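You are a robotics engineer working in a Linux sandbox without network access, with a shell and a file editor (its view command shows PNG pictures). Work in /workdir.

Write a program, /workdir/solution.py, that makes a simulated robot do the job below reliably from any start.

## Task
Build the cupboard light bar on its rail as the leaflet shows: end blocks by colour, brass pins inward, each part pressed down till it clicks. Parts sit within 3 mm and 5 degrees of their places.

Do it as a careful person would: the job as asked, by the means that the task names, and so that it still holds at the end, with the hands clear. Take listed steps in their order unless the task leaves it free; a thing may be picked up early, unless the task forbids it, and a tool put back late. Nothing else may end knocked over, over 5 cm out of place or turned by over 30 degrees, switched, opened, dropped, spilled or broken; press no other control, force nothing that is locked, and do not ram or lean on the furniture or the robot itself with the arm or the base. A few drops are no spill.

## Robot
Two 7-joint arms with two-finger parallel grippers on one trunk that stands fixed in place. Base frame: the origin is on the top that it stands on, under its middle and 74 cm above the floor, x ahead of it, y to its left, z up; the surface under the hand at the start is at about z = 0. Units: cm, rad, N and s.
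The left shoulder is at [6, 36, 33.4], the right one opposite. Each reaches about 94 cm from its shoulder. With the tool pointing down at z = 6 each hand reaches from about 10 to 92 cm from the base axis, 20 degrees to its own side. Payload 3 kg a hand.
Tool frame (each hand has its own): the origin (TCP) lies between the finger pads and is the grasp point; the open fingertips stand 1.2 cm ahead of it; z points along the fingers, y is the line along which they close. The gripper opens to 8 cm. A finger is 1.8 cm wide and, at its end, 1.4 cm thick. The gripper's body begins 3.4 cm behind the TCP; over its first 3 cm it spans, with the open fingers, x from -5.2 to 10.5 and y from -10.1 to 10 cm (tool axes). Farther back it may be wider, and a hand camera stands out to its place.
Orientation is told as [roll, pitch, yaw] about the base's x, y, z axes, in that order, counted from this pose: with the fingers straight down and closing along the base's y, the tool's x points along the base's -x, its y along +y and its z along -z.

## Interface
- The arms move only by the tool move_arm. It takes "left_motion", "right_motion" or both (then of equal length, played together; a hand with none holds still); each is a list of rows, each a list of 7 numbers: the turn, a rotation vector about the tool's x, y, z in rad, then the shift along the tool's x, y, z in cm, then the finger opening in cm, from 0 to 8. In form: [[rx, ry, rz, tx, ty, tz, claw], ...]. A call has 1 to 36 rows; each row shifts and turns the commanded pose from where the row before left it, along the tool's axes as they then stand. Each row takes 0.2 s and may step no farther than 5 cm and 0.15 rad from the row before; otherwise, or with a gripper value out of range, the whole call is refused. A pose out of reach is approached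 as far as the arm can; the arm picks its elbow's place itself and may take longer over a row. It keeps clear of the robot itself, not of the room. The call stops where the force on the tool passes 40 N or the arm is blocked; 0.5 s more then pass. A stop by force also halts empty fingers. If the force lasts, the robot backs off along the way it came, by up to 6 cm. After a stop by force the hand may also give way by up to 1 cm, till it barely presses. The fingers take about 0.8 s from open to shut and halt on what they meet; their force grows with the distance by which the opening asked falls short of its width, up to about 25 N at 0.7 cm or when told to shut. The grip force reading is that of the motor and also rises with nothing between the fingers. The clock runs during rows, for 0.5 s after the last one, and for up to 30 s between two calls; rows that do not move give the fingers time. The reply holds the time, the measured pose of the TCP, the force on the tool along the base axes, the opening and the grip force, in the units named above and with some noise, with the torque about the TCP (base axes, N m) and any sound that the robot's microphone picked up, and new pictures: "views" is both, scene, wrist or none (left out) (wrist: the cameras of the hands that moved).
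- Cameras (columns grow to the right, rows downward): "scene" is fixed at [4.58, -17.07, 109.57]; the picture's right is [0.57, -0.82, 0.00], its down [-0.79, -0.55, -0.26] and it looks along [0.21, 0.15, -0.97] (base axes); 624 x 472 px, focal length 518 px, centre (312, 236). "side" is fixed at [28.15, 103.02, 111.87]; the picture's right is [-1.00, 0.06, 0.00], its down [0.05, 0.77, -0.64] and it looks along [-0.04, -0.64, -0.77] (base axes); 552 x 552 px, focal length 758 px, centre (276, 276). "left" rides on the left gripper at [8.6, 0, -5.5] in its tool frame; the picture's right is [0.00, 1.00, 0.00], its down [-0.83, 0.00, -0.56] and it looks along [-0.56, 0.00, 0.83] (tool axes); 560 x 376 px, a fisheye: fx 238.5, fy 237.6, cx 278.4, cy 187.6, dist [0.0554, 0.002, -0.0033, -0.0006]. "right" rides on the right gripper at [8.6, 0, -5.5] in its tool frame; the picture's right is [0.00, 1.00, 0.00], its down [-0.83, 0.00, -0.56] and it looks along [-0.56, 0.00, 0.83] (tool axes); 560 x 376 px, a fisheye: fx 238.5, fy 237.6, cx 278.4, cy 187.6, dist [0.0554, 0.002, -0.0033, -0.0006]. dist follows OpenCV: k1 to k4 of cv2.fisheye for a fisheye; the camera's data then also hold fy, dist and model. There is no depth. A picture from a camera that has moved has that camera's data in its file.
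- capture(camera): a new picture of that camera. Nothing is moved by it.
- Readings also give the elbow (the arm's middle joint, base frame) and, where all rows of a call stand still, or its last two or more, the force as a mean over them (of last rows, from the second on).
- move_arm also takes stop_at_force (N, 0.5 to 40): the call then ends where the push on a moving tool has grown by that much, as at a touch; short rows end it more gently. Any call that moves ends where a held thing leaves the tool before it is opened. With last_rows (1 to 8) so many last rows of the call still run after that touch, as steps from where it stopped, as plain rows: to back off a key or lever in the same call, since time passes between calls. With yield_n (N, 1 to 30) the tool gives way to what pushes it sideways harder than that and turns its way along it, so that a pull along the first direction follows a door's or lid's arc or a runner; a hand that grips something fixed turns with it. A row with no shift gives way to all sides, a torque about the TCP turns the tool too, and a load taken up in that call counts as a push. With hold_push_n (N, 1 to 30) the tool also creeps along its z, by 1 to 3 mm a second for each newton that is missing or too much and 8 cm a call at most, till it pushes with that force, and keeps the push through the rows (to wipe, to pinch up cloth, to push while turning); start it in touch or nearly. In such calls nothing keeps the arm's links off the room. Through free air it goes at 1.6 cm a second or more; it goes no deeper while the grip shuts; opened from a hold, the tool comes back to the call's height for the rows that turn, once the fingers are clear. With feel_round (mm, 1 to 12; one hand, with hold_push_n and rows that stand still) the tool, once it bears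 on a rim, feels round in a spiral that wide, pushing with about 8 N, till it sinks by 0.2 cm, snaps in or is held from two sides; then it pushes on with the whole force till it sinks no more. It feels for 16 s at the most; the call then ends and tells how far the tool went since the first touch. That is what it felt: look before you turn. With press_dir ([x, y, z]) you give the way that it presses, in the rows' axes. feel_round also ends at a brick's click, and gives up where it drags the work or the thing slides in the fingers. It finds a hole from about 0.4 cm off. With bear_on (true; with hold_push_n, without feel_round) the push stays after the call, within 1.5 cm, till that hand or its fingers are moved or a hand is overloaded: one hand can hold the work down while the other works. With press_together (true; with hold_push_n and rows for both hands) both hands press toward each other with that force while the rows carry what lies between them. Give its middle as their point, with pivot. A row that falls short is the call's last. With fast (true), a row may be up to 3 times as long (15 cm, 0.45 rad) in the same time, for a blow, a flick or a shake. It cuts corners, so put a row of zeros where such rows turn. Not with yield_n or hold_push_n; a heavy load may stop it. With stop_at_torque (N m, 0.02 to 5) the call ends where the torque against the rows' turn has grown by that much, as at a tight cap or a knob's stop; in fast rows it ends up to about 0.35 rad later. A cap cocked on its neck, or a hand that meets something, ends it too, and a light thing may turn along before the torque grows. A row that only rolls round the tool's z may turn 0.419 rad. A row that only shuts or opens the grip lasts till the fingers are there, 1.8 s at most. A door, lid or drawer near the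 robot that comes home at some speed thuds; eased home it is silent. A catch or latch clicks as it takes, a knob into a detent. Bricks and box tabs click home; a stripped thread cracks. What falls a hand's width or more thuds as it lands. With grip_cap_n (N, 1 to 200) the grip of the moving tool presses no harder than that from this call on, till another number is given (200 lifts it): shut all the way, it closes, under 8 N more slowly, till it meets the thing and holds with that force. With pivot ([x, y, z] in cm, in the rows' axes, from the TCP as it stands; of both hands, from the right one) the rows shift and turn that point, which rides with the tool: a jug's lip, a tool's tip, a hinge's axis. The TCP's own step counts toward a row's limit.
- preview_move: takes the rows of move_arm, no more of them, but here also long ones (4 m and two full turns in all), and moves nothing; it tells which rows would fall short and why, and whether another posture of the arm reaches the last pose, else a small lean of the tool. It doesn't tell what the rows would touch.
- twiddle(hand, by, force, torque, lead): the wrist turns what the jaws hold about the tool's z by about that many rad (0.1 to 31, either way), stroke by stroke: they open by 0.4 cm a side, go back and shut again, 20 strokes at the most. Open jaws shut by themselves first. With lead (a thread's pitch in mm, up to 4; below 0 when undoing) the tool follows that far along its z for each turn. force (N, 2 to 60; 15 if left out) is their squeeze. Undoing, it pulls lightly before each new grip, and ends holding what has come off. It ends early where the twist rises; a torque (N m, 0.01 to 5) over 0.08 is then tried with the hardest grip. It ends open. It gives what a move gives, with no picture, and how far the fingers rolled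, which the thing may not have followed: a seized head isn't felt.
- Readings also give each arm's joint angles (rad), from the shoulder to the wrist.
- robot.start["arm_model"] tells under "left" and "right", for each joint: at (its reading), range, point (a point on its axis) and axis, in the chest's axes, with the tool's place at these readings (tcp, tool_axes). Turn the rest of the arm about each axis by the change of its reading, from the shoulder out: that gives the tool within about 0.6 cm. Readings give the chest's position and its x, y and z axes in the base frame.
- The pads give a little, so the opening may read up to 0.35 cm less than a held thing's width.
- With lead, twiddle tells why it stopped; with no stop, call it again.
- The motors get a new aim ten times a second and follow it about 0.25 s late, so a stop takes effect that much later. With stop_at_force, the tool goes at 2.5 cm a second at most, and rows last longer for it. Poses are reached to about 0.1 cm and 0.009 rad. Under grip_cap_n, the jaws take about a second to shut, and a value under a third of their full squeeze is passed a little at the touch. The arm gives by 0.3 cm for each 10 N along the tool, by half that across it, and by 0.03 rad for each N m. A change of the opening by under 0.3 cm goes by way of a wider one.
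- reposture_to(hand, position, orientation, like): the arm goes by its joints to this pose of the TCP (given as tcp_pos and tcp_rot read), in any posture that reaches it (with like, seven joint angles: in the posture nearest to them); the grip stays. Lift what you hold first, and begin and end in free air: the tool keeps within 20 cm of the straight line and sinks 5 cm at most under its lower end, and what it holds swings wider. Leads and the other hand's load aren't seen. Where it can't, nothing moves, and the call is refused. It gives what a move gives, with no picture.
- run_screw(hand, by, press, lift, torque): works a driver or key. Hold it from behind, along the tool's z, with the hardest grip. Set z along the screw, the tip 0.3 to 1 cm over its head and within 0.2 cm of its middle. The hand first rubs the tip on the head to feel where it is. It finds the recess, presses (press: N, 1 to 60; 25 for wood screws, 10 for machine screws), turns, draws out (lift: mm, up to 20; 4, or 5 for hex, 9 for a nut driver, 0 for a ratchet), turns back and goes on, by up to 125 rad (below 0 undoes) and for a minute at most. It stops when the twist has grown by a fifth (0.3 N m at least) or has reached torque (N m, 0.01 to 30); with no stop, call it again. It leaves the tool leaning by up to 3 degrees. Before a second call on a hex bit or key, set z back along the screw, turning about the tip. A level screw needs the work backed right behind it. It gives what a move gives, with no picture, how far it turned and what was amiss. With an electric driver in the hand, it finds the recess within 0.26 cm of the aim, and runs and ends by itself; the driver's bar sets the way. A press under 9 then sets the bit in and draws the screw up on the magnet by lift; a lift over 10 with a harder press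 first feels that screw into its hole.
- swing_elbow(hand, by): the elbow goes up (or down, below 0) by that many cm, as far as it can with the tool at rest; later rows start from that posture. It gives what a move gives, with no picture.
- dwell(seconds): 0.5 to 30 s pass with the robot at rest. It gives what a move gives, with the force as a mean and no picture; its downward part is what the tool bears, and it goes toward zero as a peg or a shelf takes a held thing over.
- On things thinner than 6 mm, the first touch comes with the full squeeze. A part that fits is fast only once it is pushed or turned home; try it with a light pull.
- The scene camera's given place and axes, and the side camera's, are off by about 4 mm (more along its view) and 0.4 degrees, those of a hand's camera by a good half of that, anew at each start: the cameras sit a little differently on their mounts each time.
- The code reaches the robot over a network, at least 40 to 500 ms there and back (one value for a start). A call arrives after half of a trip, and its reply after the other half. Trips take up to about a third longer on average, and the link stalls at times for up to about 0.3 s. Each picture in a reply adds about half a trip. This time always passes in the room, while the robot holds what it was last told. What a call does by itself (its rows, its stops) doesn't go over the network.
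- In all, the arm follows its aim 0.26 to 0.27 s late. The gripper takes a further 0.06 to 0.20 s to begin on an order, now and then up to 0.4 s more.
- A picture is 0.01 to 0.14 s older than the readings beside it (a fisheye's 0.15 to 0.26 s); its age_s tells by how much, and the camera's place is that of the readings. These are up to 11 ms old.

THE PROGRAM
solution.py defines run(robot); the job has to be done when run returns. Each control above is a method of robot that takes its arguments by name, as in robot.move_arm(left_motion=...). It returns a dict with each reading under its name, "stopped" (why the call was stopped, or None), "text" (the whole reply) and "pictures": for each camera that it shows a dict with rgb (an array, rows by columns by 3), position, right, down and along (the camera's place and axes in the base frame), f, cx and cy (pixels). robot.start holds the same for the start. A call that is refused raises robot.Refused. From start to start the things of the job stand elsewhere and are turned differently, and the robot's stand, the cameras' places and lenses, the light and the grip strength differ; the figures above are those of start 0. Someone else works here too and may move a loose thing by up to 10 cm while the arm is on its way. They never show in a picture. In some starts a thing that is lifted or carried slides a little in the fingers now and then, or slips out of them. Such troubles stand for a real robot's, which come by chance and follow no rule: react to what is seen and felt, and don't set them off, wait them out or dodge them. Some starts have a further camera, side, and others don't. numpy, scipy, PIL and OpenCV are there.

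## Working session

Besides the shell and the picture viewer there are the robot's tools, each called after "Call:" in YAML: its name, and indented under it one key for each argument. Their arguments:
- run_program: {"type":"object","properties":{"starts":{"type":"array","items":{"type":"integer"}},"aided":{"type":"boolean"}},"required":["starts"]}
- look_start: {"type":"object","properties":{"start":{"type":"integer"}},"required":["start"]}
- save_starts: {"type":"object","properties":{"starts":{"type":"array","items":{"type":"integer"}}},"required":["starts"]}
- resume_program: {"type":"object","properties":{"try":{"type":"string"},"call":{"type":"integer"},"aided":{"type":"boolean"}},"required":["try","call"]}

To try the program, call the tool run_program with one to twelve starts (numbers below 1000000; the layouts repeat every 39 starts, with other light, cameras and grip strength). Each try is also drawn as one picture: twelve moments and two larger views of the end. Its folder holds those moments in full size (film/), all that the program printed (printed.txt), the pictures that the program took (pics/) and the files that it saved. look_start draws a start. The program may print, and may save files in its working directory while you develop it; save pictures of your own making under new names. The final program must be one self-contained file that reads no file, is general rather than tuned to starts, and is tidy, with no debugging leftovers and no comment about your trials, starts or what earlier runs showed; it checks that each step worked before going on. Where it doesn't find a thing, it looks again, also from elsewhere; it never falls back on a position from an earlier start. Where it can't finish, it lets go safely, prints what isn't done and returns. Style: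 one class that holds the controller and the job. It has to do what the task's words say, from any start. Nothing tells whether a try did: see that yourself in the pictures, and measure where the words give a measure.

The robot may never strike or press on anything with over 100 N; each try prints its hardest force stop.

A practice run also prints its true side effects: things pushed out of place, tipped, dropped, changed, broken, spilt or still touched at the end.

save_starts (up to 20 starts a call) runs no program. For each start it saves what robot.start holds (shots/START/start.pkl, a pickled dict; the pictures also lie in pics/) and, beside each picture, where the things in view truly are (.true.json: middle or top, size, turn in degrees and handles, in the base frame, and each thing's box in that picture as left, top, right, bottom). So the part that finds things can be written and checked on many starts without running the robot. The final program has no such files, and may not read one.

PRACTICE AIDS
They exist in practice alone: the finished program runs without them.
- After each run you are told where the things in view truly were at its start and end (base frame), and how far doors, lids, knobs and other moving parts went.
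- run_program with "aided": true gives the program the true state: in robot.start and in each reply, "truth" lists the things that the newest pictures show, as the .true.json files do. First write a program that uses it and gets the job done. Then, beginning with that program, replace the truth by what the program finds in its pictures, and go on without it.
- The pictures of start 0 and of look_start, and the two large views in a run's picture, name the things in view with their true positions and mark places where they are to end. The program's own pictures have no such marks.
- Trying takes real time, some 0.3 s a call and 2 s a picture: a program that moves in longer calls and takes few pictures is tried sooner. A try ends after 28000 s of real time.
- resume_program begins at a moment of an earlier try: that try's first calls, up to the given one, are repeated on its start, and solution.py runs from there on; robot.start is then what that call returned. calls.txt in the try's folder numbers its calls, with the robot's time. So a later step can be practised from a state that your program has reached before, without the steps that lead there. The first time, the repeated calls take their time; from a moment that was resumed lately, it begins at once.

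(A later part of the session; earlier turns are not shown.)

```bash
cd /workdir/dev; cat job.py; cat dbg.py
```

```text
from plan import *
#--
RAIL_KNOWN = (0.3, 0.3, 1e-3, 1e-4, 1e-4, 0.02)
HELD_FIRMLY = (0.3, 0.1, 0.005, 0.002, 0.002, 0.006)
HELD_ANYHOW = (0.6, 0.1, 0.4, 0.004, 0.2, 0.006)
MOST_STEPS = 45
MOST_SETBACKS = 12


class Job(Plan):
    def __init__(self, robot):
        super().__init__(robot)
        self.rail_goal = None
        self.carried = None

    def gaze(self, spots):
        """Pictures from above these spots (x, y, z, facing), by whichever hand gets there."""
        vantages = [vantage for vantage in (self.vantage(spot[:3], spot[3]) for spot in spots) if vantage]
        views = []
        for hand, q in sorted(vantages, key=lambda vantage: vantage[0] != (self.busy or 'left')):
            if self.travel(hand, q):
                self.set_fingers(hand, 8)
                views.append(self.look(hand))
        return views

    def survey(self):
        """Finds the rail, the loose parts and all that stands in the way."""
        for hand in HANDS:
            self.park(hand)
            self.set_fingers(hand, 8)
        views = [self.look(camera) for camera in ('scene',) + HANDS]
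        self.find_wall(views)
        rail = self.find_rail(views)
        for x in (15, 35):
            if rail is None:
                views += self.gaze([(x, y, 42, 0) for y in (65, 35, 5, -25)])
                rail = self.find_rail(views)
        require(rail, 'the rail is not in sight')
        x, y = rail.pose[:2, 3]
        rows = ((-10, 0, (36, 12, -12, -34)), (6, -np.pi / 2, (40, 14)), (6, np.pi / 2, (-14, -38)), (24, np.pi, (34, 0, -32)))
        views += self.gaze([(x + dx, y + dy, CLUTTER_HEIGHT + 7, facing) for dx, facing, column in rows for dy in column])
        doubt = 1 if self.rail is None else 0.1
        self.fit([rail], views, (1.0, 0.6, 0.3), calibrate=('scene',), doubt=doubt)
        moved = self.rail is None or abs(apply(rail.pose, outline('rail')) - apply(self.rail.pose, outline('rail'))).max() > 2
        self.rail = rail
        self.find_wall(views)
        parts = self.find_parts(views, (0, y - 55), (self.wall, y + 55), doubt)
        self.loose = [part for kind in PLACES for part in [part for part in parts if part.kind == kind][:len(self.free_places(kind))]]
        self.map_room(views)
        if moved:
            self.rail_goal = self.better_rail_pose()
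        debug(self, 'survey', views, parts)

    def check_place(self, thing, view):
        """Brings the pose of the thing under the hand up to date; it must still be where it was."""
        before = thing.pose
        self.fit([thing], [view], (0.6, 0.3, 0.15, 0.1), [RAIL_KNOWN if thing is self.rail else FLAT])
        debug(self, 'pre', view, thing, before)
        require(thing.support > 0.55 and np.linalg.norm((thing.pose - before)[:2, 3]) < 1, f'the {thing.kind} is not where it was')
        self.find_pin(thing, [view])
        require(abs(wrap(heading(thing.pose) - heading(before))) < 0.2, f'the {thing.kind} lies another way round')

    def approach(self, plans):
        """Takes a hand over a thing, by the first of these plans that the arm can follow; returns that plan."""
        tried = []
        for plan in islice(plans, 40):
            if len(tried) < 8 and not any(other.hand == plan.hand and abs(other.posture - plan.posture).max() < 0.25 for other in tried):
                debug(self, 'plan', plan)
                if self.travel(plan.hand, plan.posture) and self.can_follow(plan.hand, [plan.pick, *plan.route, plan.goal @ plan.grip]):
                    return plan
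                debug(self, 'plan fails')
                tried.append(plan)
        raise RuntimeError('there is no way to the next part')

    def take(self, plans):
        plan = self.approach(plans)
        hand, thing = plan.hand, plan.thing
        self.shunned.append((hand, plan.pick))
        self.set_fingers(hand, plan.opening)
        offset = np.linalg.inv(thing.pose) @ plan.pick
        self.check_place(thing, self.look(hand))
        pick = thing.pose @ offset
        require(self.move(hand, [raised(pick, 2.6)], step=1, rest=1), 'the hand did not get to the part')
        self.settle(hand, raised(pick, 2.2))
        require(self.move(hand, [raised(pick, 0.2)], step=0.35, stop_at_force=7), 'the fingers met something')
        self.settle(hand, pick)
        plan.held = pose(*(np.linalg.inv(self.tool(hand)) @ pick)[:3, 3] * (1, 0, 1)) @ np.linalg.inv(plan.grip)
        self.set_fingers(hand, 0)
        self.carried = plan
        self.check_grip(plan)
        return plan

    def check_grip(self, plan):
        require(-0.45 < self.reply[plan.hand + '_opening'] - plan.width < plan.opening - plan.width - 0.6, f'the {plan.thing.kind} is not in the hand')

    def carry(self, plan):
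        arrived = self.move(plan.hand, plan.route[:1], step=1.5) and self.move(plan.hand, plan.route[1:], rest=2)
        self.check_grip(plan)
        require(arrived, f'the {plan.thing.kind} did not get there')

    def release(self, hand):
        self.set_fingers(hand, self.reply[hand + '_opening'] + PLAY)
        self.carried = None
        self.move(hand, [raised(self.aim[hand], LOOK_HEIGHT)], step=1.5)

    def lay_down(self, plan, goal):
        self.move(plan.hand, [raised(goal, 1.5)], step=1, stop_at_force=6) and self.move(plan.hand, [raised(goal, -0.5)], step=0.2, stop_at_force=3)
        plan.thing.pose = self.tool(plan.hand) @ plan.held
        plan.thing.pose = pose(*plan.thing.pose[:2, 3], yaw=heading(plan.thing.pose))
        self.release(plan.hand)

    def shift(self, plans):
        """Moves a loose part, or the rail, to a better spot on the table."""
        plan = self.take(plans)
        self.carry(plan)
        self.lay_down(plan, plan.goal @ plan.grip)
        self.shunned.pop()

    def measure(self, plan):
        """Finds the rail and the held part in one picture, so that the camera's own errors cancel.
        Returns the part's pose in the tool's frame; None if it can't be made out."""
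        hand, part = plan.hand, plan.thing
        view, tool, mount, rail = self.look(hand), self.tool(hand), self.mounts[hand], self.rail.pose
        fits = []
        for freedom, reach, doubt in ((HELD_FIRMLY, 0.3, 0), (HELD_ANYHOW, 0.8, 0.2)):
            part.pose = tool @ plan.held
            self.fit([self.rail], [view], (0.8, 0.4), [RAIL_KNOWN])
            self.fit([self.rail, part], [view], (reach, reach / 2, 0.15, 0.1), [RAIL_KNOWN, freedom], (hand,), 0.3)
            fits.append((part.support - doubt, self.rail.support, self.rail.pose, np.linalg.inv(tool @ plan.held) @ part.pose))
            self.mounts[hand], self.rail.pose = mount, rail
        support, rail_support, rail, slid = max(fits, key=lambda fit: fit[0])
        debug(self, 'measure', plan, view, fits)
        require(rail_support > 0.4, 'the rail is not where it was')
        self.rail.pose = rail
        if abs(slid[0, 3]) < 0.25:
            slid[0, 3] *= 0.6
        return plan.held @ slid if support > 0.4 and abs(slid[2, 0]) < 0.25 else None

    def press_home(self, plan, place):
        """Lines the part up by sight and presses it down; tells whether it clicked into its seat."""
        hand, entry = plan.hand, ENTRY[plan.thing.kind] + 0.2
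        self.clicked = False
        for attempt in range(3):
            held = self.measure(plan)
            if held is None:
                break
            aside = pose(0.15 * self.leeway(place) * (attempt == 0 and plan.thing.kind not in ('link', 'cover')))
            seat = self.rail.pose @ aside @ place @ np.linalg.inv(held)
            self.settle(hand, raised(seat, max(self.tool(hand)[2, 3] - seat[2, 3], entry)))
            if attempt == 0:
                free = self.move(hand, [raised(seat, entry)], step=0.3, stop_at_force=4)
                debug(self, 'lower', plan, seat, free)
                self.move(hand, [] if free else [raised(self.aim[hand], 0.2)], rest=1)
                continue
            debug(self, 'before', plan, seat, None)
            self.move(hand, [raised(seat, -1.2)], step=0.1, stop_at_force=12)
            debug(self, 'press', plan, seat, 12)
            if not self.clicked:
                self.feel_for_seat(hand)
                debug(self, 'press', plan, seat, 'feel')
            if self.clicked:
                return True
            self.check_grip(plan)
            self.move(hand, [raised(self.aim[hand], entry)], step=0.3, rest=2)
        return False

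    def leave_seated(self, plan):
        """Lets go of a part that has clicked; if it pops out again, takes hold once more and presses harder."""
        hand, seat = plan.hand, self.aim[plan.hand]
        for _ in range(3):
            self.release(hand)
            if self.clicked:
                return
            self.move(hand, [seat], step=0.35, stop_at_force=7)
            self.set_fingers(hand, 0)
            self.carried = plan
            self.move(hand, [raised(seat, -1.2)], step=0.1, stop_at_force=25)
        raise RuntimeError(f'the {plan.thing.kind} does not stay in')

    def mount(self, plans):
        plan = self.take(plans)
        part = plan.thing
        place = np.linalg.inv(self.rail.pose) @ plan.goal
        self.carry(plan)
        if not self.press_home(plan, place):
            print(f'The {part.kind} did not click in; it is put back and taken anew.')
            return self.let_go()
        self.leave_seated(plan)
        part.place = pose(*np.round(place[:3, 3], 2), yaw=np.pi * (place[0, 0] < 0))
        self.loose = [other for other in self.loose if other is not part]
        self.seated.append(part)
        self.shunned.pop()
        debug(self, 'seated', plan)

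    def make_room(self):
        """Draws the rail to where the hand can work on it, after clearing its way."""
        goal = SimpleNamespace(kind='rail', pose=self.rail_goal)
        for part in self.loose:
            if self.box_gap(goal, apply(part.pose, outline(part.kind))).min() < 1.4:
                return self.shift(self.shifting_plans([part], goal))
        self.shift(self.plans([self.rail], goal.pose[None], awkward=True))
        self.rail_goal = None
        self.survey()

    def next_step(self, kind):
        """Mounts one part of this kind, or first moves one that lies awkwardly to a better spot."""
        parts = [part for part in self.loose if part.kind == kind]
        require(parts, f'no {kind} is in sight')
        direct = self.mounting_plans(parts)
        best = next(direct, None)
        if best is None or best.cost > 12 and not hasattr(best.thing, 'shifted'):
            shifts = self.shifting_plans([best.thing] if best else parts, self.rail)
            other = next(shifts, None)
            require(best or other, f'there is no way to take the {kind}')
            if best is None or other and other.cost < best.cost:
                other.thing.shifted = True
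                return self.shift(chain([other], shifts))
        self.mount(chain([best], direct))

    def let_go(self):
        """Puts what the hand holds back where it came from and gets the hand clear."""
        plan, hand = self.carried, self.busy
        if plan and self.reply[hand + '_opening'] > 0.5:
            nearest = np.linalg.norm((plan.route - self.tool(hand))[:, :2], axis=(1, 2)).argmin()
            self.move(hand, [raised(self.aim[hand], plan.route[nearest, 2, 3] - self.aim[hand][2, 3])], step=1)
            self.move(hand, plan.route[nearest::-1])
            self.lay_down(plan, raised(self.aim[hand], plan.pick[2, 3] - self.aim[hand][2, 3]))
        elif hand and self.aim[hand][2, 3] < 7:
            self.move(hand, [raised(self.aim[hand], LOOK_HEIGHT)], step=1.5)
        self.carried = None

    def missing(self):
        return [kind for kind in PLACES for _ in self.free_places(kind)]

    def run(self):
        setbacks, steps = [], 0
        while self.missing() and steps < MOST_STEPS and len(setbacks) < MOST_SETBACKS and setbacks[-1:] * 3 != (setbacks[-3:] or None):
            try:
                self.survey()
                while self.missing() and steps < MOST_STEPS:
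                    steps += 1
                    self.make_room() if self.rail_goal is not None else self.next_step(self.missing()[0])
            except (RuntimeError, self.robot.Refused) as trouble:
                print(f'Setback: {trouble}.')
                debug(self, 'setback', trouble)
                setbacks.append((str(trouble), len(self.seated)))
                self.let_go()
        for hand in HANDS:
            self.park(hand)
        print('Not mounted: ' + ', '.join(self.missing()) if self.missing() else 'The light bar is built.')


import pickle as _pk, time as _time
np.set_printoptions(suppress=True, precision=2, linewidth=200)
_N = [0]
def _rv(T): return np.degrees(Rotation.from_matrix(T[:3, :3]).as_rotvec())
def _keep(m, name, views, **more):
    _N[0] += 1
    out = [dict(cam=v.camera, frame=v.frame, read=v.read, pic=dict(v.pic, rgb=cv2.imencode('.png', v.pic['rgb'])[1])) for v in views]
    state = {k: getattr(m, k) for k in ('rail', 'loose', 'seated', 'mounts', 'wall', 'table_hues')}
    _pk.dump(dict(start={k: v for k, v in m.robot.start.items() if k != 'pictures'}, views=out, state=state, **more), open(f'{_N[0]:03d}_{name}.pkl', 'wb'))
    return _N[0]
_view_of = LightBar.view_of
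def _vo(self, camera, picture):
    v = _view_of(self, camera, picture); v.pic = picture
    v.read = {k: x for k, x in self.reply.items() if k not in ('pictures', 'text')}
    return v
LightBar.view_of = _vo
def _log(*a):
    with open('log.txt', 'a') as f: print(*a, file=f)
def debug(m, what, *a):
    t = m.reply['time']
    if isinstance(what, dict):
        if what.get('stopped') and 'as much as was asked' not in what['stopped'] or 'out of reach' in what['text'] or what.get('heard') not in (None, 'snap'):
            _log(f'  {t:.0f} REPLY', [l[:160] for l in what['text'].split('\n') if not l.startswith(('left_', 'right_', 'chest', 'time', 'head', 'truth', 'left joints', 'right joints'))])
        elif what.get('heard'): _log(f'  {t:.0f} heard', what['heard'])
    elif what == 'survey':
        _log(f'{t:.0f} survey #{_keep(m, "survey", a[0])} views {len(a[0])} found {len(a[1])} kept {len(m.loose)} seated {len(m.seated)} wall {m.wall} rail', m.rail.pose[:2, 3], '%.1f' % np.degrees(heading(m.rail.pose)), 'sup %.2f' % m.rail.support, 'goal', m.rail_goal is not None, 'cpu %.0f' % _time.process_time())
    elif what == 'plan':
        p = a[0]; g = np.linalg.inv(p.thing.pose) @ p.pick @ DOWN
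        _log(f'{t:.0f} plan', p.thing.kind, p.thing.pose[:2, 3].round(1), '->', p.goal[:3, 3].round(1), p.hand, 'cost %.1f' % p.cost, 'grip', g[:3, 3].round(1), Rotation.from_matrix(g[:3, :3]).as_euler('xyz').round(2), 'q', p.posture.round(1))
    elif what == 'way':
        if not a[2]: _log(f'  {t:.0f} NO WAY', a[0], m.joints(a[0]).tolist(), a[1].round(3).tolist())
    elif what == 'pre':
        v, w, before = a; D = np.linalg.inv(before) @ w.pose
        _log(f'  pre #{_keep(m, "pre", [v], thing=w, before=before)} sup %.2f' % w.support, D[:2, 3], '%.1f' % _rv(D)[2])
    elif what == 'measure':
        p, v, fits = a; D = np.linalg.inv(m.rail.pose) @ fits[0][2]
        _log(f'  meas #{_keep(m, "meas", [v], thing=p.thing, held=p.held, mount=m.mounts[p.hand], rail0=m.rail.pose, fits=fits)} rail %.2f' % fits[0][1], D[:2, 3], '%.2f' % _rv(D)[2], '| firm %.2f' % fits[0][0], fits[0][3][:2, 3], '| loose %.2f' % (fits[1][0] + .2), fits[1][3][[0, 2], 3], '%.1f' % _rv(fits[1][3])[1], 'LOOSE' * int(fits[1][0] > fits[0][0]), 'op', m.reply[p.hand + '_opening'])
    elif what in ('lower', 'before', 'press'):
        p, seat, x = a; T = m.tool(p.hand); e = (T - seat)[:3, 3] @ m.rail.pose[:3, :3]
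        if what != 'lower' or not x: _log(f'  {what}', x, e, 'CLICK' * m.clicked, m.reply[p.hand + '_force'])
    elif what == 'seated':
        _log(f'  {t:.0f} SEATED', a[0].thing.kind, len(m.seated))
    elif what == 'setback':
        _log(f'  {t:.0f} SETBACK', a[0], m.busy, m.busy and (m.tool(m.busy)[:3, 3], m.reply[m.busy + '_opening']))
    else:
        _log(f'  {t:.0f}', str(what)[:300])
```

```bash
cd /workdir/dev; cat sight.py
```

```text
from motion import *
#--
SIZE = {'lamp': (4.95, 1.4, 1.4), 'power block': (2.05, 1.4, 1.4), 'sensor block': (2.05, 1.4, 1.4),
        'link': (1.4, 0.9, 1.4), 'cover': (3.45, 1.8, 2.3), 'rail': (25.25, 2.2, 1.2)}
PLACES = {'lamp': [(u, 0.5, 0) for u in (-15, -5, 5, 15)], 'power block': [(-22.05, 0.5, 0)],
          'sensor block': [(22.05, 0.5, np.pi)], 'link': [(u, 1.9, 0) for u in (-20, -10, 0, 10, 20)],
          'cover': [(u, 0.5, 0) for u in (-15, -5, 5, 15)]}
TINT = {'bright': (.58, .58, .58), 'dark': (-.58, -.58, -.58), 'orange': (.7, 0, -.7), 'red': (.8, -.4, -.4),
        'blue': (-.7, 0, .7), 'any': (0, 0, 0)}
TABLE, ORANGE, RED, BLUE, DARK, WHITE = range(6)
# How much each of these colour classes, and being seen at all, speaks for a kind of part.
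LOOKS = {'lamp': (0, 0, 0, 0, 1, 0.9, 0), 'power block': (0, 0, 1, 0, 0.3, 0, 0), 'sensor block': (0, 0, 0, 1, 0.3, 0, 0),
         'link': (0, 1, 0, 0, 0, 0, 0), 'cover': (-0.9, -0.9, -0.9, -0.9, -0.6, 0.1, 0.9)}
OUTLINE, CREASE, PRINT = range(3)
FLAT = (3, 3, 1e-3, 1e-4, 1e-4, 0.3)
FREE = (1, 1, 1, 0.3, 0.3, 0.3)
MOUNT = (0.3, 0.3, 0.4, 0.006, 0.006, 0.006)
BEVEL = 0.03
SHRINK = 0.2
LEAFLET_SLOPE = 1.65


def ramp(value, low, high):
    return np.clip((value - low) / (high - low), 0, 1)


def outline(kind):
    """Points along the four long edges of a thing's box."""
    length, width, height = SIZE[kind]
    return np.array(list(product(np.linspace(-length, length, int(length) + 2), (-width, width), (0, height))))


def middle(thing):
    return thing.pose[:3, 3] + thing.pose[:3, 2] * SIZE[thing.kind][2] / 2


def lies_flat(thing):
    return thing.pose[2, 2] > 0.995 and thing.pose[2, 3] < 0.3


def flattened(frame):
    return pose(*frame[:2, 3], yaw=heading(frame))


def box_edges(low, high, tint, mode, step=0.2):
    """Sample points on a box's edges; each row: point, tangent, the two faces' normals, tint, mode."""
    rows, unit, ends = [], np.eye(3), (low, high)
    for axis, a, b in product(range(2 if mode == PRINT else 3), (0, 1), (1,) if mode == PRINT else (0, 1)):
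        i, j = np.delete(range(3), axis)
        count = max(1, int((high[axis] - low[axis] - 0.4) / step + 1.01))
        for along in (low[axis] + high[axis]) / 2 + (np.arange(count) - (count - 1) / 2) * step:
            point = unit[axis] * along + unit[i] * ends[a][i] + unit[j] * ends[b][j]
            rows.append([*point, *unit[axis], *unit[j] * (2 * b - 1), *unit[i] * (2 * a - 1), *TINT[tint], mode])
    return np.array(rows)


def openings(spots, length=0.25, width=0.25):
    """The edges of dark openings in a part's underside."""
    rows = np.vstack([box_edges((x - length, -width, 0), (x + length, width, 0), 'dark', PRINT, 0.15) for x in spots])
    rows[:, [5, 8, 11]] *= -1
    return rows


def shape_of(kind):
    """The edges by which a thing is fitted to a picture, and the boxes that it fills."""
    length, width, height = np.subtract(SIZE[kind], BEVEL)
    body = ((-length, -width, BEVEL), (length, width, height))
    pin = lambda x: ((x - 0.25, -0.25, 1.4), (x + 0.25, 0.25, 2.15))
    if kind == 'lamp':
        edges = [box_edges(*body, 'dark', OUTLINE, 0.35), box_edges((-3.375, -0.92, 0), (3.375, 0.92, 1.42), 'bright', PRINT)]
        edges += [box_edges((x - 0.255, -0.255, 0), (x + 0.255, 0.255, 1.45), 'orange', PRINT) for x in np.arange(-2, 3) * 1.3]
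        return np.vstack(edges + [openings((-3, 3))]), [body, pin(-4.25), pin(4.25)]
    if kind == 'link':
        return np.vstack([box_edges(*body, 'orange', OUTLINE, 0.12), openings((-0.75, 0.75))]), [body]
    if kind == 'cover':
        roof = ((-length, -1.5, 2 + BEVEL), (length, 1.5, height))
        walls = [((-length, y, BEVEL), (length, y + 0.3 - 2 * BEVEL, 2)) for y in (-width, 1.5 + BEVEL)]
        edges = [box_edges(*box, 'any', CREASE) for box in (body, roof, *walls)] + [openings([0], length, 1.5)]
        return np.vstack([rows[rows[:, 3 + axis] == 1] for rows, axis in zip(edges, (0, 1, 2, 2, 0))]), [body]
    if kind != 'rail':
        edges = np.vstack([box_edges(*body, 'red' if kind == 'power block' else 'blue', CREASE), openings((-1, 1))])
        return edges, [body, pin(1.35), ((-1.75, -0.75, 1.4), (-0.25, 0.75, 2.25))]
    edges = box_edges((-24.7, -2.18, 0), (24.7, 2.18, 0.85), 'bright', OUTLINE, 0.5)
    edges, boxes = [edges[edges[:, 3] == 1]], [((-24.7, y - 0.14, 0), (24.7, y + 0.14, 0.85)) for y in (-2.04, 2.04)]
    for end, tint in ((-1, 'red'), (1, 'blue')):
        boxes.append(((end * 24.97 - 0.25, -width, BEVEL), (end * 24.97 + 0.25, width, height)))
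        cap = box_edges(*boxes[-1], tint, OUTLINE)
        edges += [cap[abs(cap[:, 0]) > 24.8], box_edges((end * 22.39 - 2.19, -1.68, 0), (end * 22.39 + 2.19, 1.68, 0.51), tint, PRINT)]
    return np.vstack(edges), boxes


def hidden(eye, points, solids):
    """Which points lie behind one of the boxes, as seen from the eye."""
    out = np.zeros(len(points), bool)
    for frame, boxes in solids:
        origin = (eye - frame[:3, 3]) @ frame[:3, :3]
        rays = (points - eye) @ frame[:3, :3] + 1e-9
        low, high = (np.swapaxes(boxes, 0, 1)[:, :, None] - origin) / rays
        enter, leave = np.minimum(low, high).max(-1), np.maximum(low, high).min(-1)
        out |= ((enter < leave) & (leave > 0) & ((1 - enter) * np.linalg.norm(rays, axis=1) > 0.15)).any(0)
    return out


class Sight(Motion):
    def __init__(self, robot):
        super().__init__(robot)
        self.shapes = {kind: shape_of(kind) for kind in SIZE}
        self.mounts = {camera: np.eye(4) for camera in ('scene',) + HANDS}
        self.table_hues = {camera: [] for camera in self.mounts}
        self.rail = None
        self.loose = []
        self.seated = []
        self.random = np.random.default_rng(0)

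    def look(self, camera):
        reply = self.robot.capture(camera=camera)
        self.listen(reply)
        return self.view_of(camera, reply['pictures'][camera])

    def view_of(self, camera, picture):
        frame = np.eye(4)
        frame[:3] = np.transpose([picture[key] for key in ('right', 'down', 'along', 'position')])
        lens = (lambda angle: angle * np.polyval([*picture['dist'][::-1], 1], angle * angle)) if picture.get('model') == 'fisheye' else np.tan
        view = SimpleNamespace(camera=camera, frame=frame, rgb=picture['rgb'].astype(np.float32), lens=lens,
                               focal=np.array([picture['f'], picture.get('fy', picture['f'])]), centre=np.array([picture['cx'], picture['cy']]))
        height, width = view.rgb.shape[:2]
        pixels = np.dstack(np.meshgrid(np.arange(1.5, width, 4), np.arange(1.5, height, 4)))
        flat = (pixels.reshape(-1, 2) - view.centre) / view.focal
        radius = np.linalg.norm(flat, axis=1)
        angle = np.interp(radius, lens(np.linspace(0, 1.5, 300)), np.linspace(0, 1.5, 300))
        rays = np.c_[flat * (np.sin(angle) / radius)[:, None], np.cos(angle)] @ frame[:3, :3].T
        blocked = self.robot_in_view(camera, frame[:3, 3], rays) | (camera in HANDS) & (radius * view.focal[0] > width / 2 - 14)
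        view.free = cv2.resize(1 - blocked.reshape(pixels.shape[:2]).astype(np.float32), (width, height))
        ground = frame[0, 3] - rays[:, 0] * frame[2, 3] / np.minimum(rays[:, 2], -1e-3)
        view.colours = self.colours(view, (~blocked & (rays[:, 2] < -0.6) & (ground > 0) & (ground < 52)).reshape(pixels.shape[:2]))
        return view

    def robot_in_view(self, camera, eye, rays):
        balls = [(0, 0, z, 5) for z in range(2, 45, 4)]
        solids = []
        for hand in HANDS:
            centres, radii = self.arm_balls(hand, self.joints(hand)[None])
            balls += [(*centre, radius + 1.5) for centre, radius in zip(centres[0, 2:10], radii[2:10])]
            balls += [(*self.arms[hand].points[0, :2], z, 9) for z in range(5, 42, 6)]
            half = self.reply[hand + '_opening'] / 2
            boxes = [((-3, -10.5, -11), (3, 10.5, -3.2))] + [((-4.5, -4.5, -30), (4.5, 4.5, -11)), ((-5, -2, -9), (11, 2, -4))] * (hand != camera)
            for side in (-1, 1):
                for (x, y0, z0), (y1, z1) in (((1.0, -0.05, -1.2), (1.4, 1.3)), ((1.2, 0.3, -3.6), (2.8, -0.7))):
                    y0, y1 = sorted((side * (half + y0), side * (half + y1)))
                    boxes.append(((-x, y0, z0), (x, y1, z1)))
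            solids.append((self.tool(hand), boxes))
        balls = np.array(balls)
        offsets = balls[:, :3] - eye
        tangents = np.sqrt(np.maximum((offsets ** 2).sum(1) - balls[:, 3] ** 2, 1))
        outside = np.linalg.norm(offsets, axis=1) > balls[:, 3]
        return (rays @ offsets.T > tangents)[:, outside].any(1) | hidden(eye, eye + 200 * rays, solids)

    def colours(self, view, bench):
        """Per pixel, how well it matches each colour class, judged against the table's own colour."""
        rgb = cv2.GaussianBlur(view.rgb, (0, 0), 0.7) + 3
        coarse = cv2.resize(rgb, bench.shape[::-1], interpolation=cv2.INTER_AREA)
        blueness, light = np.log(coarse[..., 2] / coarse[..., 0]), np.log(coarse.mean(2))
        hues = self.table_hues[view.camera]
        if bench.sum() > 300 and view.frame[2, 3] > 25:
            hue = np.percentile(blueness[bench], 70, method='nearest')
            for _ in range(5):
                hue = blueness[bench & (abs(blueness - hue) < 0.03)].mean()
            hues.append(hue)
        table = abs(blueness - np.median(hues or [0.04])) < 0.035
        table = table & bench if (table & bench).sum() > 50 else table | (table.sum() < 50)
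        table &= abs(light - np.percentile(light[table], 50, method='nearest')) < 0.35
        level = np.median(light[table])
        weight = table.astype(np.float32)
        local = level + cv2.GaussianBlur((light - level) * weight, (0, 0), 9) / (cv2.GaussianBlur(weight, (0, 0), 9) + 0.02)
        tone = np.median(coarse[table] / coarse[table].mean(1, keepdims=True), 0)
        red, green, blue = np.moveaxis(rgb / tone / np.exp(cv2.resize(local, rgb.shape[1::-1]))[..., None], -1, 0)
        light, warmth = np.log((red + green + blue) / 3), np.log(red / blue)
        hue = (green - blue) / np.maximum(red - blue, 0.05)
        smooth = cv2.GaussianBlur(warmth, (0, 0), 1.0)
        vivid, dull = ramp(warmth, 0.35, 0.75), ramp(abs(warmth), 0.5, 0.3)
        return np.dstack([
            ramp(smooth, 0.06, 0.03) * ramp(smooth, -0.16, -0.1) * ramp(light, -0.6, -0.4) * ramp(light, 0.3, 0.2),
            vivid * ramp(hue, 0.2, 0.3) * ramp(hue, 0.54, 0.47), vivid * ramp(hue, 0.27, 0.17) * ramp(light, -1.4, -1.1),
            ramp(warmth, -0.35, -0.6) * ramp(light, -1.3, -1.0), dull * ramp(light, -0.4, -0.7),
            dull * ramp(light, 0.08, 0.24) * ramp(smooth, 0.02, 0.05), np.ones_like(light)]).astype(np.float32) * view.free[..., None]

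    def camera_frame(self, view):
        return view.frame @ self.mounts[view.camera]

    def project(self, view, points):
        frame = self.camera_frame(view)
        x, y, z = (frame[:3, :3].T @ (points - frame[:3, 3]).reshape(-1, 3).T)
        radius = np.sqrt(x * x + y * y) + 1e-9
        scale = view.lens(np.minimum(np.arctan2(radius, z), 1.5)) / radius
        return (view.centre + view.focal * np.c_[x * scale, y * scale]).reshape(points.shape[:-1] + (2,))

    @staticmethod
    def sample(image, pixels):
        pixels = pixels.astype(np.float32)
        return cv2.remap(image, pixels[..., 0], pixels[..., 1], cv2.INTER_LINEAR)

    def top_view(self, views, grid, height):
        """The colour classes on a level plane, averaged over the views; the last channel tells what was seen at all."""
        points = np.dstack([grid, np.full(grid.shape[:2], height)])
        total = 0
        for view in views:
            rays = view.frame[:3, 3] - points
            weight = (rays[..., 2] / np.linalg.norm(rays, axis=2)) ** 4 + 1e-3
            total = total + self.sample(view.colours, self.project(view, points)) * weight[..., None].astype(np.float32)
        return total / (total[..., -1:] + 1e-4)

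    @staticmethod
    def match(layers, limit, step):
        """Peaks of a template made of nested rectangles; each layer: map, weight, outer and inner half sizes."""
        reach = int(max(np.hypot(*layer[2]) for layer in layers) / step) + 1
        x, y = np.meshgrid(*[np.arange(-reach, reach + 1) * step] * 2, indexing='ij')
        turns, scores = np.radians(np.arange(0, 180, 10)), []
        for turn in turns:
            u, v = abs(x * np.cos(turn) + y * np.sin(turn)), abs(y * np.cos(turn) - x * np.sin(turn))
            score = 0
            for image, weight, *sizes in layers:
                outer, inner = (ramp(np.minimum(a - u, b - v), -step / 2, step / 2) * (a > 0) for a, b in sizes)
                score = score + weight * cv2.filter2D(image, -1, (outer - inner) / (outer - inner).sum(), borderType=cv2.BORDER_CONSTANT)
            scores.append(score)
        best = np.max(scores, 0)
        peaks = np.argwhere((best > limit) & (best == ndimage.maximum_filter(best, int(2.5 / step))))
        return sorted(((best[i, j], i, j, turns[np.argmax([s[i, j] for s in scores])]) for i, j in peaks), reverse=True)[:8]

    def candidates(self, views, low, high):
        """Likely poses of things that lie flat in this rectangle of the table, best first."""
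        step = 0.25
        grid = np.dstack(np.meshgrid(np.arange(low[0], high[0], step), np.arange(low[1], high[1], step), indexing='ij'))
        foot, top, roof = (self.top_view(views, grid, height) for height in (0.2, 1.35, 2.3))
        found = []
        for kind in PLACES:
            half, none = np.array(SIZE[kind][:2]), (0, 0)
            if kind == 'lamp':
                shade = top[..., DARK] - top[..., WHITE]
                layers = [(shade, 0.7, half, (3.5, 1.0)), (shade, -0.4, (3.3, 0.8), none), (np.minimum(foot, top)[..., DARK], -0.5, half + 0.7, half)]
            else:
                colour = {'link': ORANGE, 'power block': RED, 'sensor block': BLUE, 'cover': WHITE}[kind]
                image = roof[..., WHITE] if kind == 'cover' else np.minimum(foot, top)[..., colour].copy()
                layers = [(image, 1.3 if 'block' in kind else 1, half, none), (image, -1, half + 0.7, half)]
            layers.append((np.maximum(foot, roof)[..., TABLE], 0.4, half + 1.6, half + 0.6))
            found += [SimpleNamespace(kind=kind, pose=pose(*grid[i, j], yaw=turn), score=score) for score, i, j, turn in self.match(layers, 0.72, step)]
        return found

    def find_pin(self, block, views):
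        """Turns a block's frame so that its x points at the brass pin, away from the black knob."""
        if 'block' not in block.kind:
            return
        spots = apply(block.pose, np.array([[(end + dx, dy, 1.8) for dx, dy in product((-0.3, 0, 0.3), repeat=2)] for end in (1, -1)]))
        vote = 0
        for view in views:
            pixels = self.project(view, spots)
            ahead, behind = self.sample(view.rgb, pixels).max(2).mean(1)
            vote += self.sample(view.free, pixels).min() * (ahead - behind) / np.sum((view.frame[:3, 3] - block.pose[:3, 3]) ** 2) ** 2
< truncated lines 258-278 >
...thing.pose, outline(thing.kind))).reshape(-1, 4, 2)
                for piece in np.hstack([rings[1:], rings[:-1]]):
                    cv2.fillConvexPoly(known, cv2.convexHull(piece.astype(np.int32)), 1)
        return SimpleNamespace(**{**vars(view), 'colours': np.dstack([image * (1 - 0.35 * known), view.free])})

    def colour_boxes(self, kind, views, spot, reach):
        """Poses near a spot, in any attitude, in which all views show a part's box filled with its colour; best first."""
        step, half = 0.3, np.multiply(SIZE[kind], (1, 1, 0.5))
        across = np.arange(-reach - half[0], reach + half[0], step)
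        grid = np.dstack(np.meshgrid(spot[0] + across, spot[1] + across, indexing='ij'))
        cells = np.stack([np.dstack([grid, np.full(grid.shape[:2], z)]) for z in np.arange(step / 2, 8, step)], 2)
        views = [self.tinted(kind, view) for view in views]
        volume = np.dstack([self.top_view(views, grid, z)[..., 0] for z in cells[0, 0, :, 2]]) ** 2
        for thing in self.things():
            volume[self.box_gap(thing, cells) < 0] = 0
        lattice = np.array(list(product(np.linspace(-1, 1, int(half[0]) + 2), (-1, 0, 1), (-1, 0, 1))))
        lattice = lattice[abs(lattice).max(1) == 1]
        chance = volume.ravel() ** 3 * (abs(cells[..., :2] - spot[:2]).max(-1) < reach).ravel() + 1e-9
        centres = self.random.choice(cells.reshape(-1, 3), 3000, p=chance / chance.sum())
        boxes = pose(*centres.T, *self.random.uniform(-1, 1, (3, 3000)) * ((np.pi,), (1.6 if half[0] < 4 else 0.5,), (np.pi,)))
        for spread in np.geomspace(1, 0.1, 12):
            inside, around = (ndimage.map_coordinates(volume, np.moveaxis(apply(boxes, lattice * (half + margin)) - cells[0, 0, 0], -1, 0) / step, order=1).mean(1)
                              for margin in (-0.2, 0.5))
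            order = np.argsort(0.5 * around - inside)
            kept = order[:1]
            while len(kept) < 12:
                alike = abs(abs(np.linalg.inv(boxes[kept[-1]]) @ boxes[order])[:, :3] - np.eye(4)[:3]) @ (1, 1, 1, 0.4)
                order = order[alike.max(1) > 0.6]
                kept = np.r_[kept, order[:1] if len(order) else kept[:1]]
            best = boxes[kept]
            jitter = self.random.normal(size=(6, 100, 1)) * spread * np.array([0.6, 0.6, 0.6, 0.5, 0.8 / half[0], 0.8 / half[0]])[:, None, None]
            boxes = np.concatenate([best, (best @ pose(*jitter)).reshape(-1, 4, 4)])
        return best

    def find_tumbled(self, kind, views, spot):
        """The pose of the part of this kind that lies near the spot in whatever attitude; None if there is none."""
        centre, parts, mounts = pose(z=SIZE[kind][2] / 2), [], self.mounts
        rolls = pose(roll=np.arange(4) * np.pi / 2)
        boxes = (self.colour_boxes(kind, views, spot, 4)[:, None] @ rolls).reshape(-1, 4, 4)
        for _ in range(3):
            for box in boxes:
                parts.append(SimpleNamespace(kind=kind, pose=box @ np.linalg.inv(centre)))
                self.fit(parts[-1:], views, (0.6, 0.4, 0.2, 0.15), [FREE])
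            best = max(parts, key=lambda part: part.evidence)
            self.mounts, parts = dict(mounts), [best]
            self.fit(parts, views, (0.2, 0.15), [FREE], HANDS, 0.15)
            jitter = pose(*self.random.normal(size=(6, 4, 1)) * np.array([0.5, 0.3, 0.4, 0.4, 0.08, 0.08])[:, None, None] * [[0], [1], [1], [1]])
            boxes = (best.pose @ centre @ jitter @ rolls).reshape(-1, 4, 4)
        self.find_pin(best, views)
        self.mounts = mounts
        debug(self, 'tumbled', views, best, spot)
        return (flattened(best.pose) if lies_flat(best) else best.pose) if best.support > 0.55 else None

    def things(self, but=None):
        """All that is known to lie on the table or to sit on the rail."""
        for part in self.seated:
            part.pose = self.rail.pose @ part.place
        return [thing for thing in self.loose + [self.rail] + self.seated if thing is not but]

    def model(self, thing):
        """Edges and boxes of a thing; the rail's include the parts that sit on it."""
        edges, boxes = self.shapes[thing.kind]
        for part in self.seated if thing.kind == 'rail' else ():
            more, solids = self.shapes[part.kind]
            more = more.copy()
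            more[:, :3] = apply(part.place, more[:, :3])
            more[:, 3:12] = (more[:, 3:12].reshape(-1, 3) @ part.place[:3, :3].T).reshape(-1, 9)
            edges, boxes = np.vstack([edges, more]), boxes + list(np.sort(apply(part.place, np.array(solids)), 1))
        return edges, boxes

    def edges(self, view, frame, edges, solids, reach):
        """Finds a model's edges in a picture: points, the pixel miss across each, its gradient in space, a weight,
        and whether it is on the outline."""
        camera = self.camera_frame(view)
        points = apply(frame, edges[:, :3])
        toward = (camera[:3, 3] - points) @ frame[:3, :3]
        distance = np.linalg.norm(toward, axis=1)
        first, second = (edges[:, 6:9] * toward).sum(1) > 0, (edges[:, 9:12] * toward).sum(1) > 0
        outline = np.where(edges[:, 15] == PRINT, first, first != second)
        pixels = self.project(view, points)
        keep = (outline | first & (edges[:, 15] == CREASE)) & (self.sample(view.free, pixels[None])[0] > 0.99)
        keep &= (pixels > 4).all(1) & (pixels < np.subtract(view.free.shape[::-1], 5)).all(1) & (distance < view.focal[0] / 3)
        keep[keep] = ~hidden(camera[:3, 3], points[keep], solids)
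        if keep.sum() < 4:
            return None
        edges, points, pixels, distance, first, outline = (a[keep] for a in (edges, points, pixels, distance, first, outline))
        slope = np.stack([self.project(view, points + 0.01 * axis) - pixels for axis in np.eye(3)], -1) / 0.01
        along = np.einsum('nij,nj->ni', slope, edges[:, 3:6] @ frame[:3, :3].T)
        along /= np.linalg.norm(along, axis=1, keepdims=True) + 1e-9
        across = along[:, ::-1] * (1, -1)
        inward = -np.where(first[:, None], edges[:, 9:12], edges[:, 6:9]) @ frame[:3, :3].T
        across *= np.sign(np.einsum('ni,nij,nj->n', across, slope, inward) + 1e-12)[:, None]
        span = np.clip(reach * view.focal[0] / distance, 1.6, 16)[:, None]
        offsets = np.arange(-np.ceil(span.max()) - 2, np.ceil(span.max()) + 2.1, 0.5)
        line = pixels[:, None] + offsets[:, None] * across[:, None]
        profile = np.mean([self.sample(view.rgb, line + shift * along[:, None]) for shift in (-1, 0, 1)], 0)
        change = ndimage.gaussian_filter1d(profile, 1.3, axis=1, order=1, mode='nearest') * 2
        tint = edges[:, None, 12:15] * outline[:, None, None]
        strength = np.where(tint.any(2), (change * tint).sum(2), np.linalg.norm(change, axis=2))
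        peak = (strength == ndimage.maximum_filter1d(strength, 3)) & (abs(offsets) <= span) & (strength > 2)
        score = peak * strength * np.exp(-(offsets / span) ** 2)
        index = np.clip(score.argmax(1), 1, len(offsets) - 2)
        before, middle, after = (strength[np.arange(len(index)), index + k] for k in (-1, 0, 1))
        miss = offsets[index] + np.clip(0.25 * (before - after) / np.minimum(before - 2 * middle + after, -1e-6), -0.5, 0.5)
        weight = peak.any(1) * ramp(middle, 0, 12) * np.where(outline, 1, 0.6)
        return points, miss, np.einsum('ni,nij->nj', across, slope), weight, outline & (edges[:, 15] != PRINT)

    def fit(self, things, views, reaches=(0.6, 0.3, 0.15, 0.1), freedom=None, calibrate=(), doubt=1.0):
        """Moves things (and the named cameras' mounts) till their edges match the pictures, and sets their support.
        Each has a seventh unknown: by how many pixels blur and rounded edges make it look smaller."""
        models = [self.model(thing) for thing in things]
        origins = [thing.pose for thing in things] + [self.mounts[camera] for camera in calibrate]
        prior = np.array(list(freedom or [FLAT] * len(things)) + [doubt * np.array(MOUNT)] * len(calibrate))
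        prior = np.diag((0.5 / np.c_[prior, np.full(len(prior), SHRINK)].ravel()) ** 2)
        state = np.zeros((len(origins), 7))
        for reach in reaches:
            solids = [(thing.pose, boxes) for thing, (_, boxes) in zip(things, models)]
            parts = [(np.zeros((0, state.size)), [], [], [])]
            for view, (index, thing) in product(views, enumerate(things)):
                found = self.edges(view, thing.pose, models[index][0], solids if len(things) < 4 else solids[index:index + 1], reach)
                if found:
                    points, miss, gradient, weight, outline = found
                    rows = np.zeros((len(points), *state.shape))
                    rows[:, index, 6] = outline
                    movers = [(index, thing.pose, 1)]
                    if view.camera in calibrate:
                        movers.append((len(things) + calibrate.index(view.camera), self.camera_frame(view), -1))
                    for slot, frame, sign in movers:
                        rows[:, slot, :6] = sign * np.hstack([gradient @ frame[:3, :3], np.cross(points - frame[:3, 3], gradient) @ frame[:3, :3]])
                    parts.append((rows.reshape(len(points), -1), miss, weight, np.full(len(points), index)))
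            rows, miss, weight, owner = (np.concatenate(column) for column in zip(*parts))
            left = miss
            for scale in (3, 1.5, 1, 0.7, 0.5)[0 if reach > 0.2 else 1:]:
                weighted = rows.T * weight ** 2 / (1 + (left / scale) ** 2)
                change = np.linalg.solve(weighted @ rows + prior, weighted @ miss - prior @ state.ravel())
                left = miss - rows @ change
            state[:, :6] += change.reshape(state.shape)[:, :6]
            moved = [origin @ pose(*shift[:6]) for origin, shift in zip(origins, state)]
            self.mounts.update(zip(calibrate, moved[len(things):]))
            for thing, frame in zip(things, moved):
                thing.pose = frame
        for index, thing in enumerate(things):
            own = owner == index
            hits = ((abs(left) < 0.8) & (weight > 0.15))[own].sum()
            thing.support, thing.evidence = hits / max(own.sum(), 20), hits - own.sum() / 2

    def find_rail(self, views):
        """The rail, known by its red and its blue end; None if these views don't show it."""
        step = 0.4
        grid = np.dstack(np.meshgrid(np.arange(0, 70, step), np.arange(-90, 120, step), indexing='ij'))
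        top = self.top_view(views, grid, 0.6)
        ends = []
        for colour in (RED, BLUE):
            image = cv2.GaussianBlur(top[..., colour], (0, 0), 1.2 / step)
            peaks = (image > 0.2) & (image == ndimage.maximum_filter(image, 9))
            ends.append(grid[peaks][np.argsort(-image[peaks])[:6]])
        rails = []
        for red, blue in product(*ends):
            if abs(np.linalg.norm(blue - red) - 45.3) < 2:
                rails.append(SimpleNamespace(kind='rail', pose=pose(*(red + blue) / 2, yaw=np.arctan2(*(blue - red)[::-1]))))
                self.fit(rails[-1:], views, (1.0, 0.6, 0.3))
        return max((rail for rail in rails if rail.support > 0.3), key=lambda rail: rail.support, default=None)

    def table_seen(self, views, points):
        """For each point, whether some view sees the bare table through it."""
        seen = np.zeros(len(points), bool)
        for view in views:
            open_ = np.flatnonzero(~seen & (points[:, 2] < view.frame[2, 3] - 3))
            pixels = np.rint(self.project(view, points[open_])).astype(int)
            table = np.pad(cv2.erode(view.colours[..., TABLE], np.ones((2, 2))) > 0.6, 1)
            seen[open_] = table[tuple(np.clip(pixels[:, ::-1] + 1, 0, np.subtract(table.shape, 1)).T)]
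        return seen

    def find_wall(self, views):
        """The wall stands where the table that is seen ends."""
        grid = np.stack(np.meshgrid(np.arange(0, 100, 0.5), np.arange(-60, 100, 1.), [0.], indexing='ij'), -1)
        counts = self.table_seen(views, grid.reshape(-1, 3)).reshape(grid.shape[:2]).sum(1)
        self.wall = 0.5 * np.argmax(np.r_[np.ones(90), counts[90:] >= 6, 0] == 0)

    def map_room(self, views, parts):
        """Carves away all space through which the table was seen; what is left, but for rail and parts, may be occupied."""
        self.corner = np.array([0, self.rail.pose[1, 3] - 70, CELL])
        shape = (int(self.wall / CELL) + 4, int(140 / CELL), int(CLUTTER_HEIGHT / CELL))
        cells = self.corner + CELL * np.moveaxis(np.indices(shape, np.float32), 0, -1)
        ground = cells[:, :, 0]
        allowed = (self.body_gap(ground) > 3) & (ground[..., 0] > 3)
        for thing, level in product([self.rail] + parts, (0, 3, 6)):
            allowed &= self.box_gap(thing, cells[:, :, level]) > 1.3
        solid = np.zeros(shape, bool)
        for level in range(shape[2]):
            solid[allowed, level] = ~self.table_seen(views, cells[allowed, level])
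            solid[..., level] = ndimage.binary_opening(solid[..., level], np.ones((2, 2)))
            allowed = solid[..., level].copy()
            if level % 3:
                allowed[1:] |= solid[:-1, :, level]
        self.add_leaflet(solid, cells)
        self.field = (ndimage.distance_transform_edt(~solid) * CELL - CELL / 2).astype(np.float32)

    def add_leaflet(self, solid, cells):
        """No view carves the space above the leaning leaflet, so it is put in as a slope from its long straight foot."""
        x, y, ground = cells[:, 0, 0, 0], cells[0, :, 0, 1], solid[..., 0]
        deep = ndimage.uniform_filter1d(ground.astype(float), int(7 / CELL), axis=0, origin=-int(3.5 / CELL))
        deep = ground & (deep > 0.75) & (x > self.rail.pose[0, 3] + 5)[:, None]
        front = x[deep.argmax(0)]
        rows = deep.any(0) & (front < self.wall - 10) & (abs(y - self.rail.pose[1, 3]) < 36)
        lines = np.array(list(product(np.arange(-0.3, 0.3, 0.01), np.arange(20, 70, 0.5))))
        hits = rows & (abs(lines[:, :1] * (y - y.mean()) + lines[:, 1:] - front) < 0.6)
        rows = hits[hits.sum(1).argmax()]
        if rows.sum() * CELL > 25:
            depth = cells[..., 0] - np.polyval(np.polyfit(y[rows], front[rows], 1), cells[..., 1])
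            aside = abs(cells[..., 1] - np.median(y[rows]))
            under = cells[..., 2] < LEAFLET_SLOPE * (depth + 0.6)
            solid &= under | (aside > 25) | (depth < -1)
            solid |= under & (aside < 20) & (cells[..., 2] < CLUTTER_HEIGHT - 1)

    def box_gap(self, thing, points):
        length, width, height = SIZE[thing.kind]
        height = height if thing.kind in ('rail', 'link') else 2.3
        local = (points - thing.pose[:3, 3]) @ thing.pose[:3, :3] - (0, 0, height / 2)
        outside = abs(local) - (length, width, height / 2)
        return np.linalg.norm(np.maximum(outside, 0), axis=-1) + np.minimum(outside.max(-1), 0)
```

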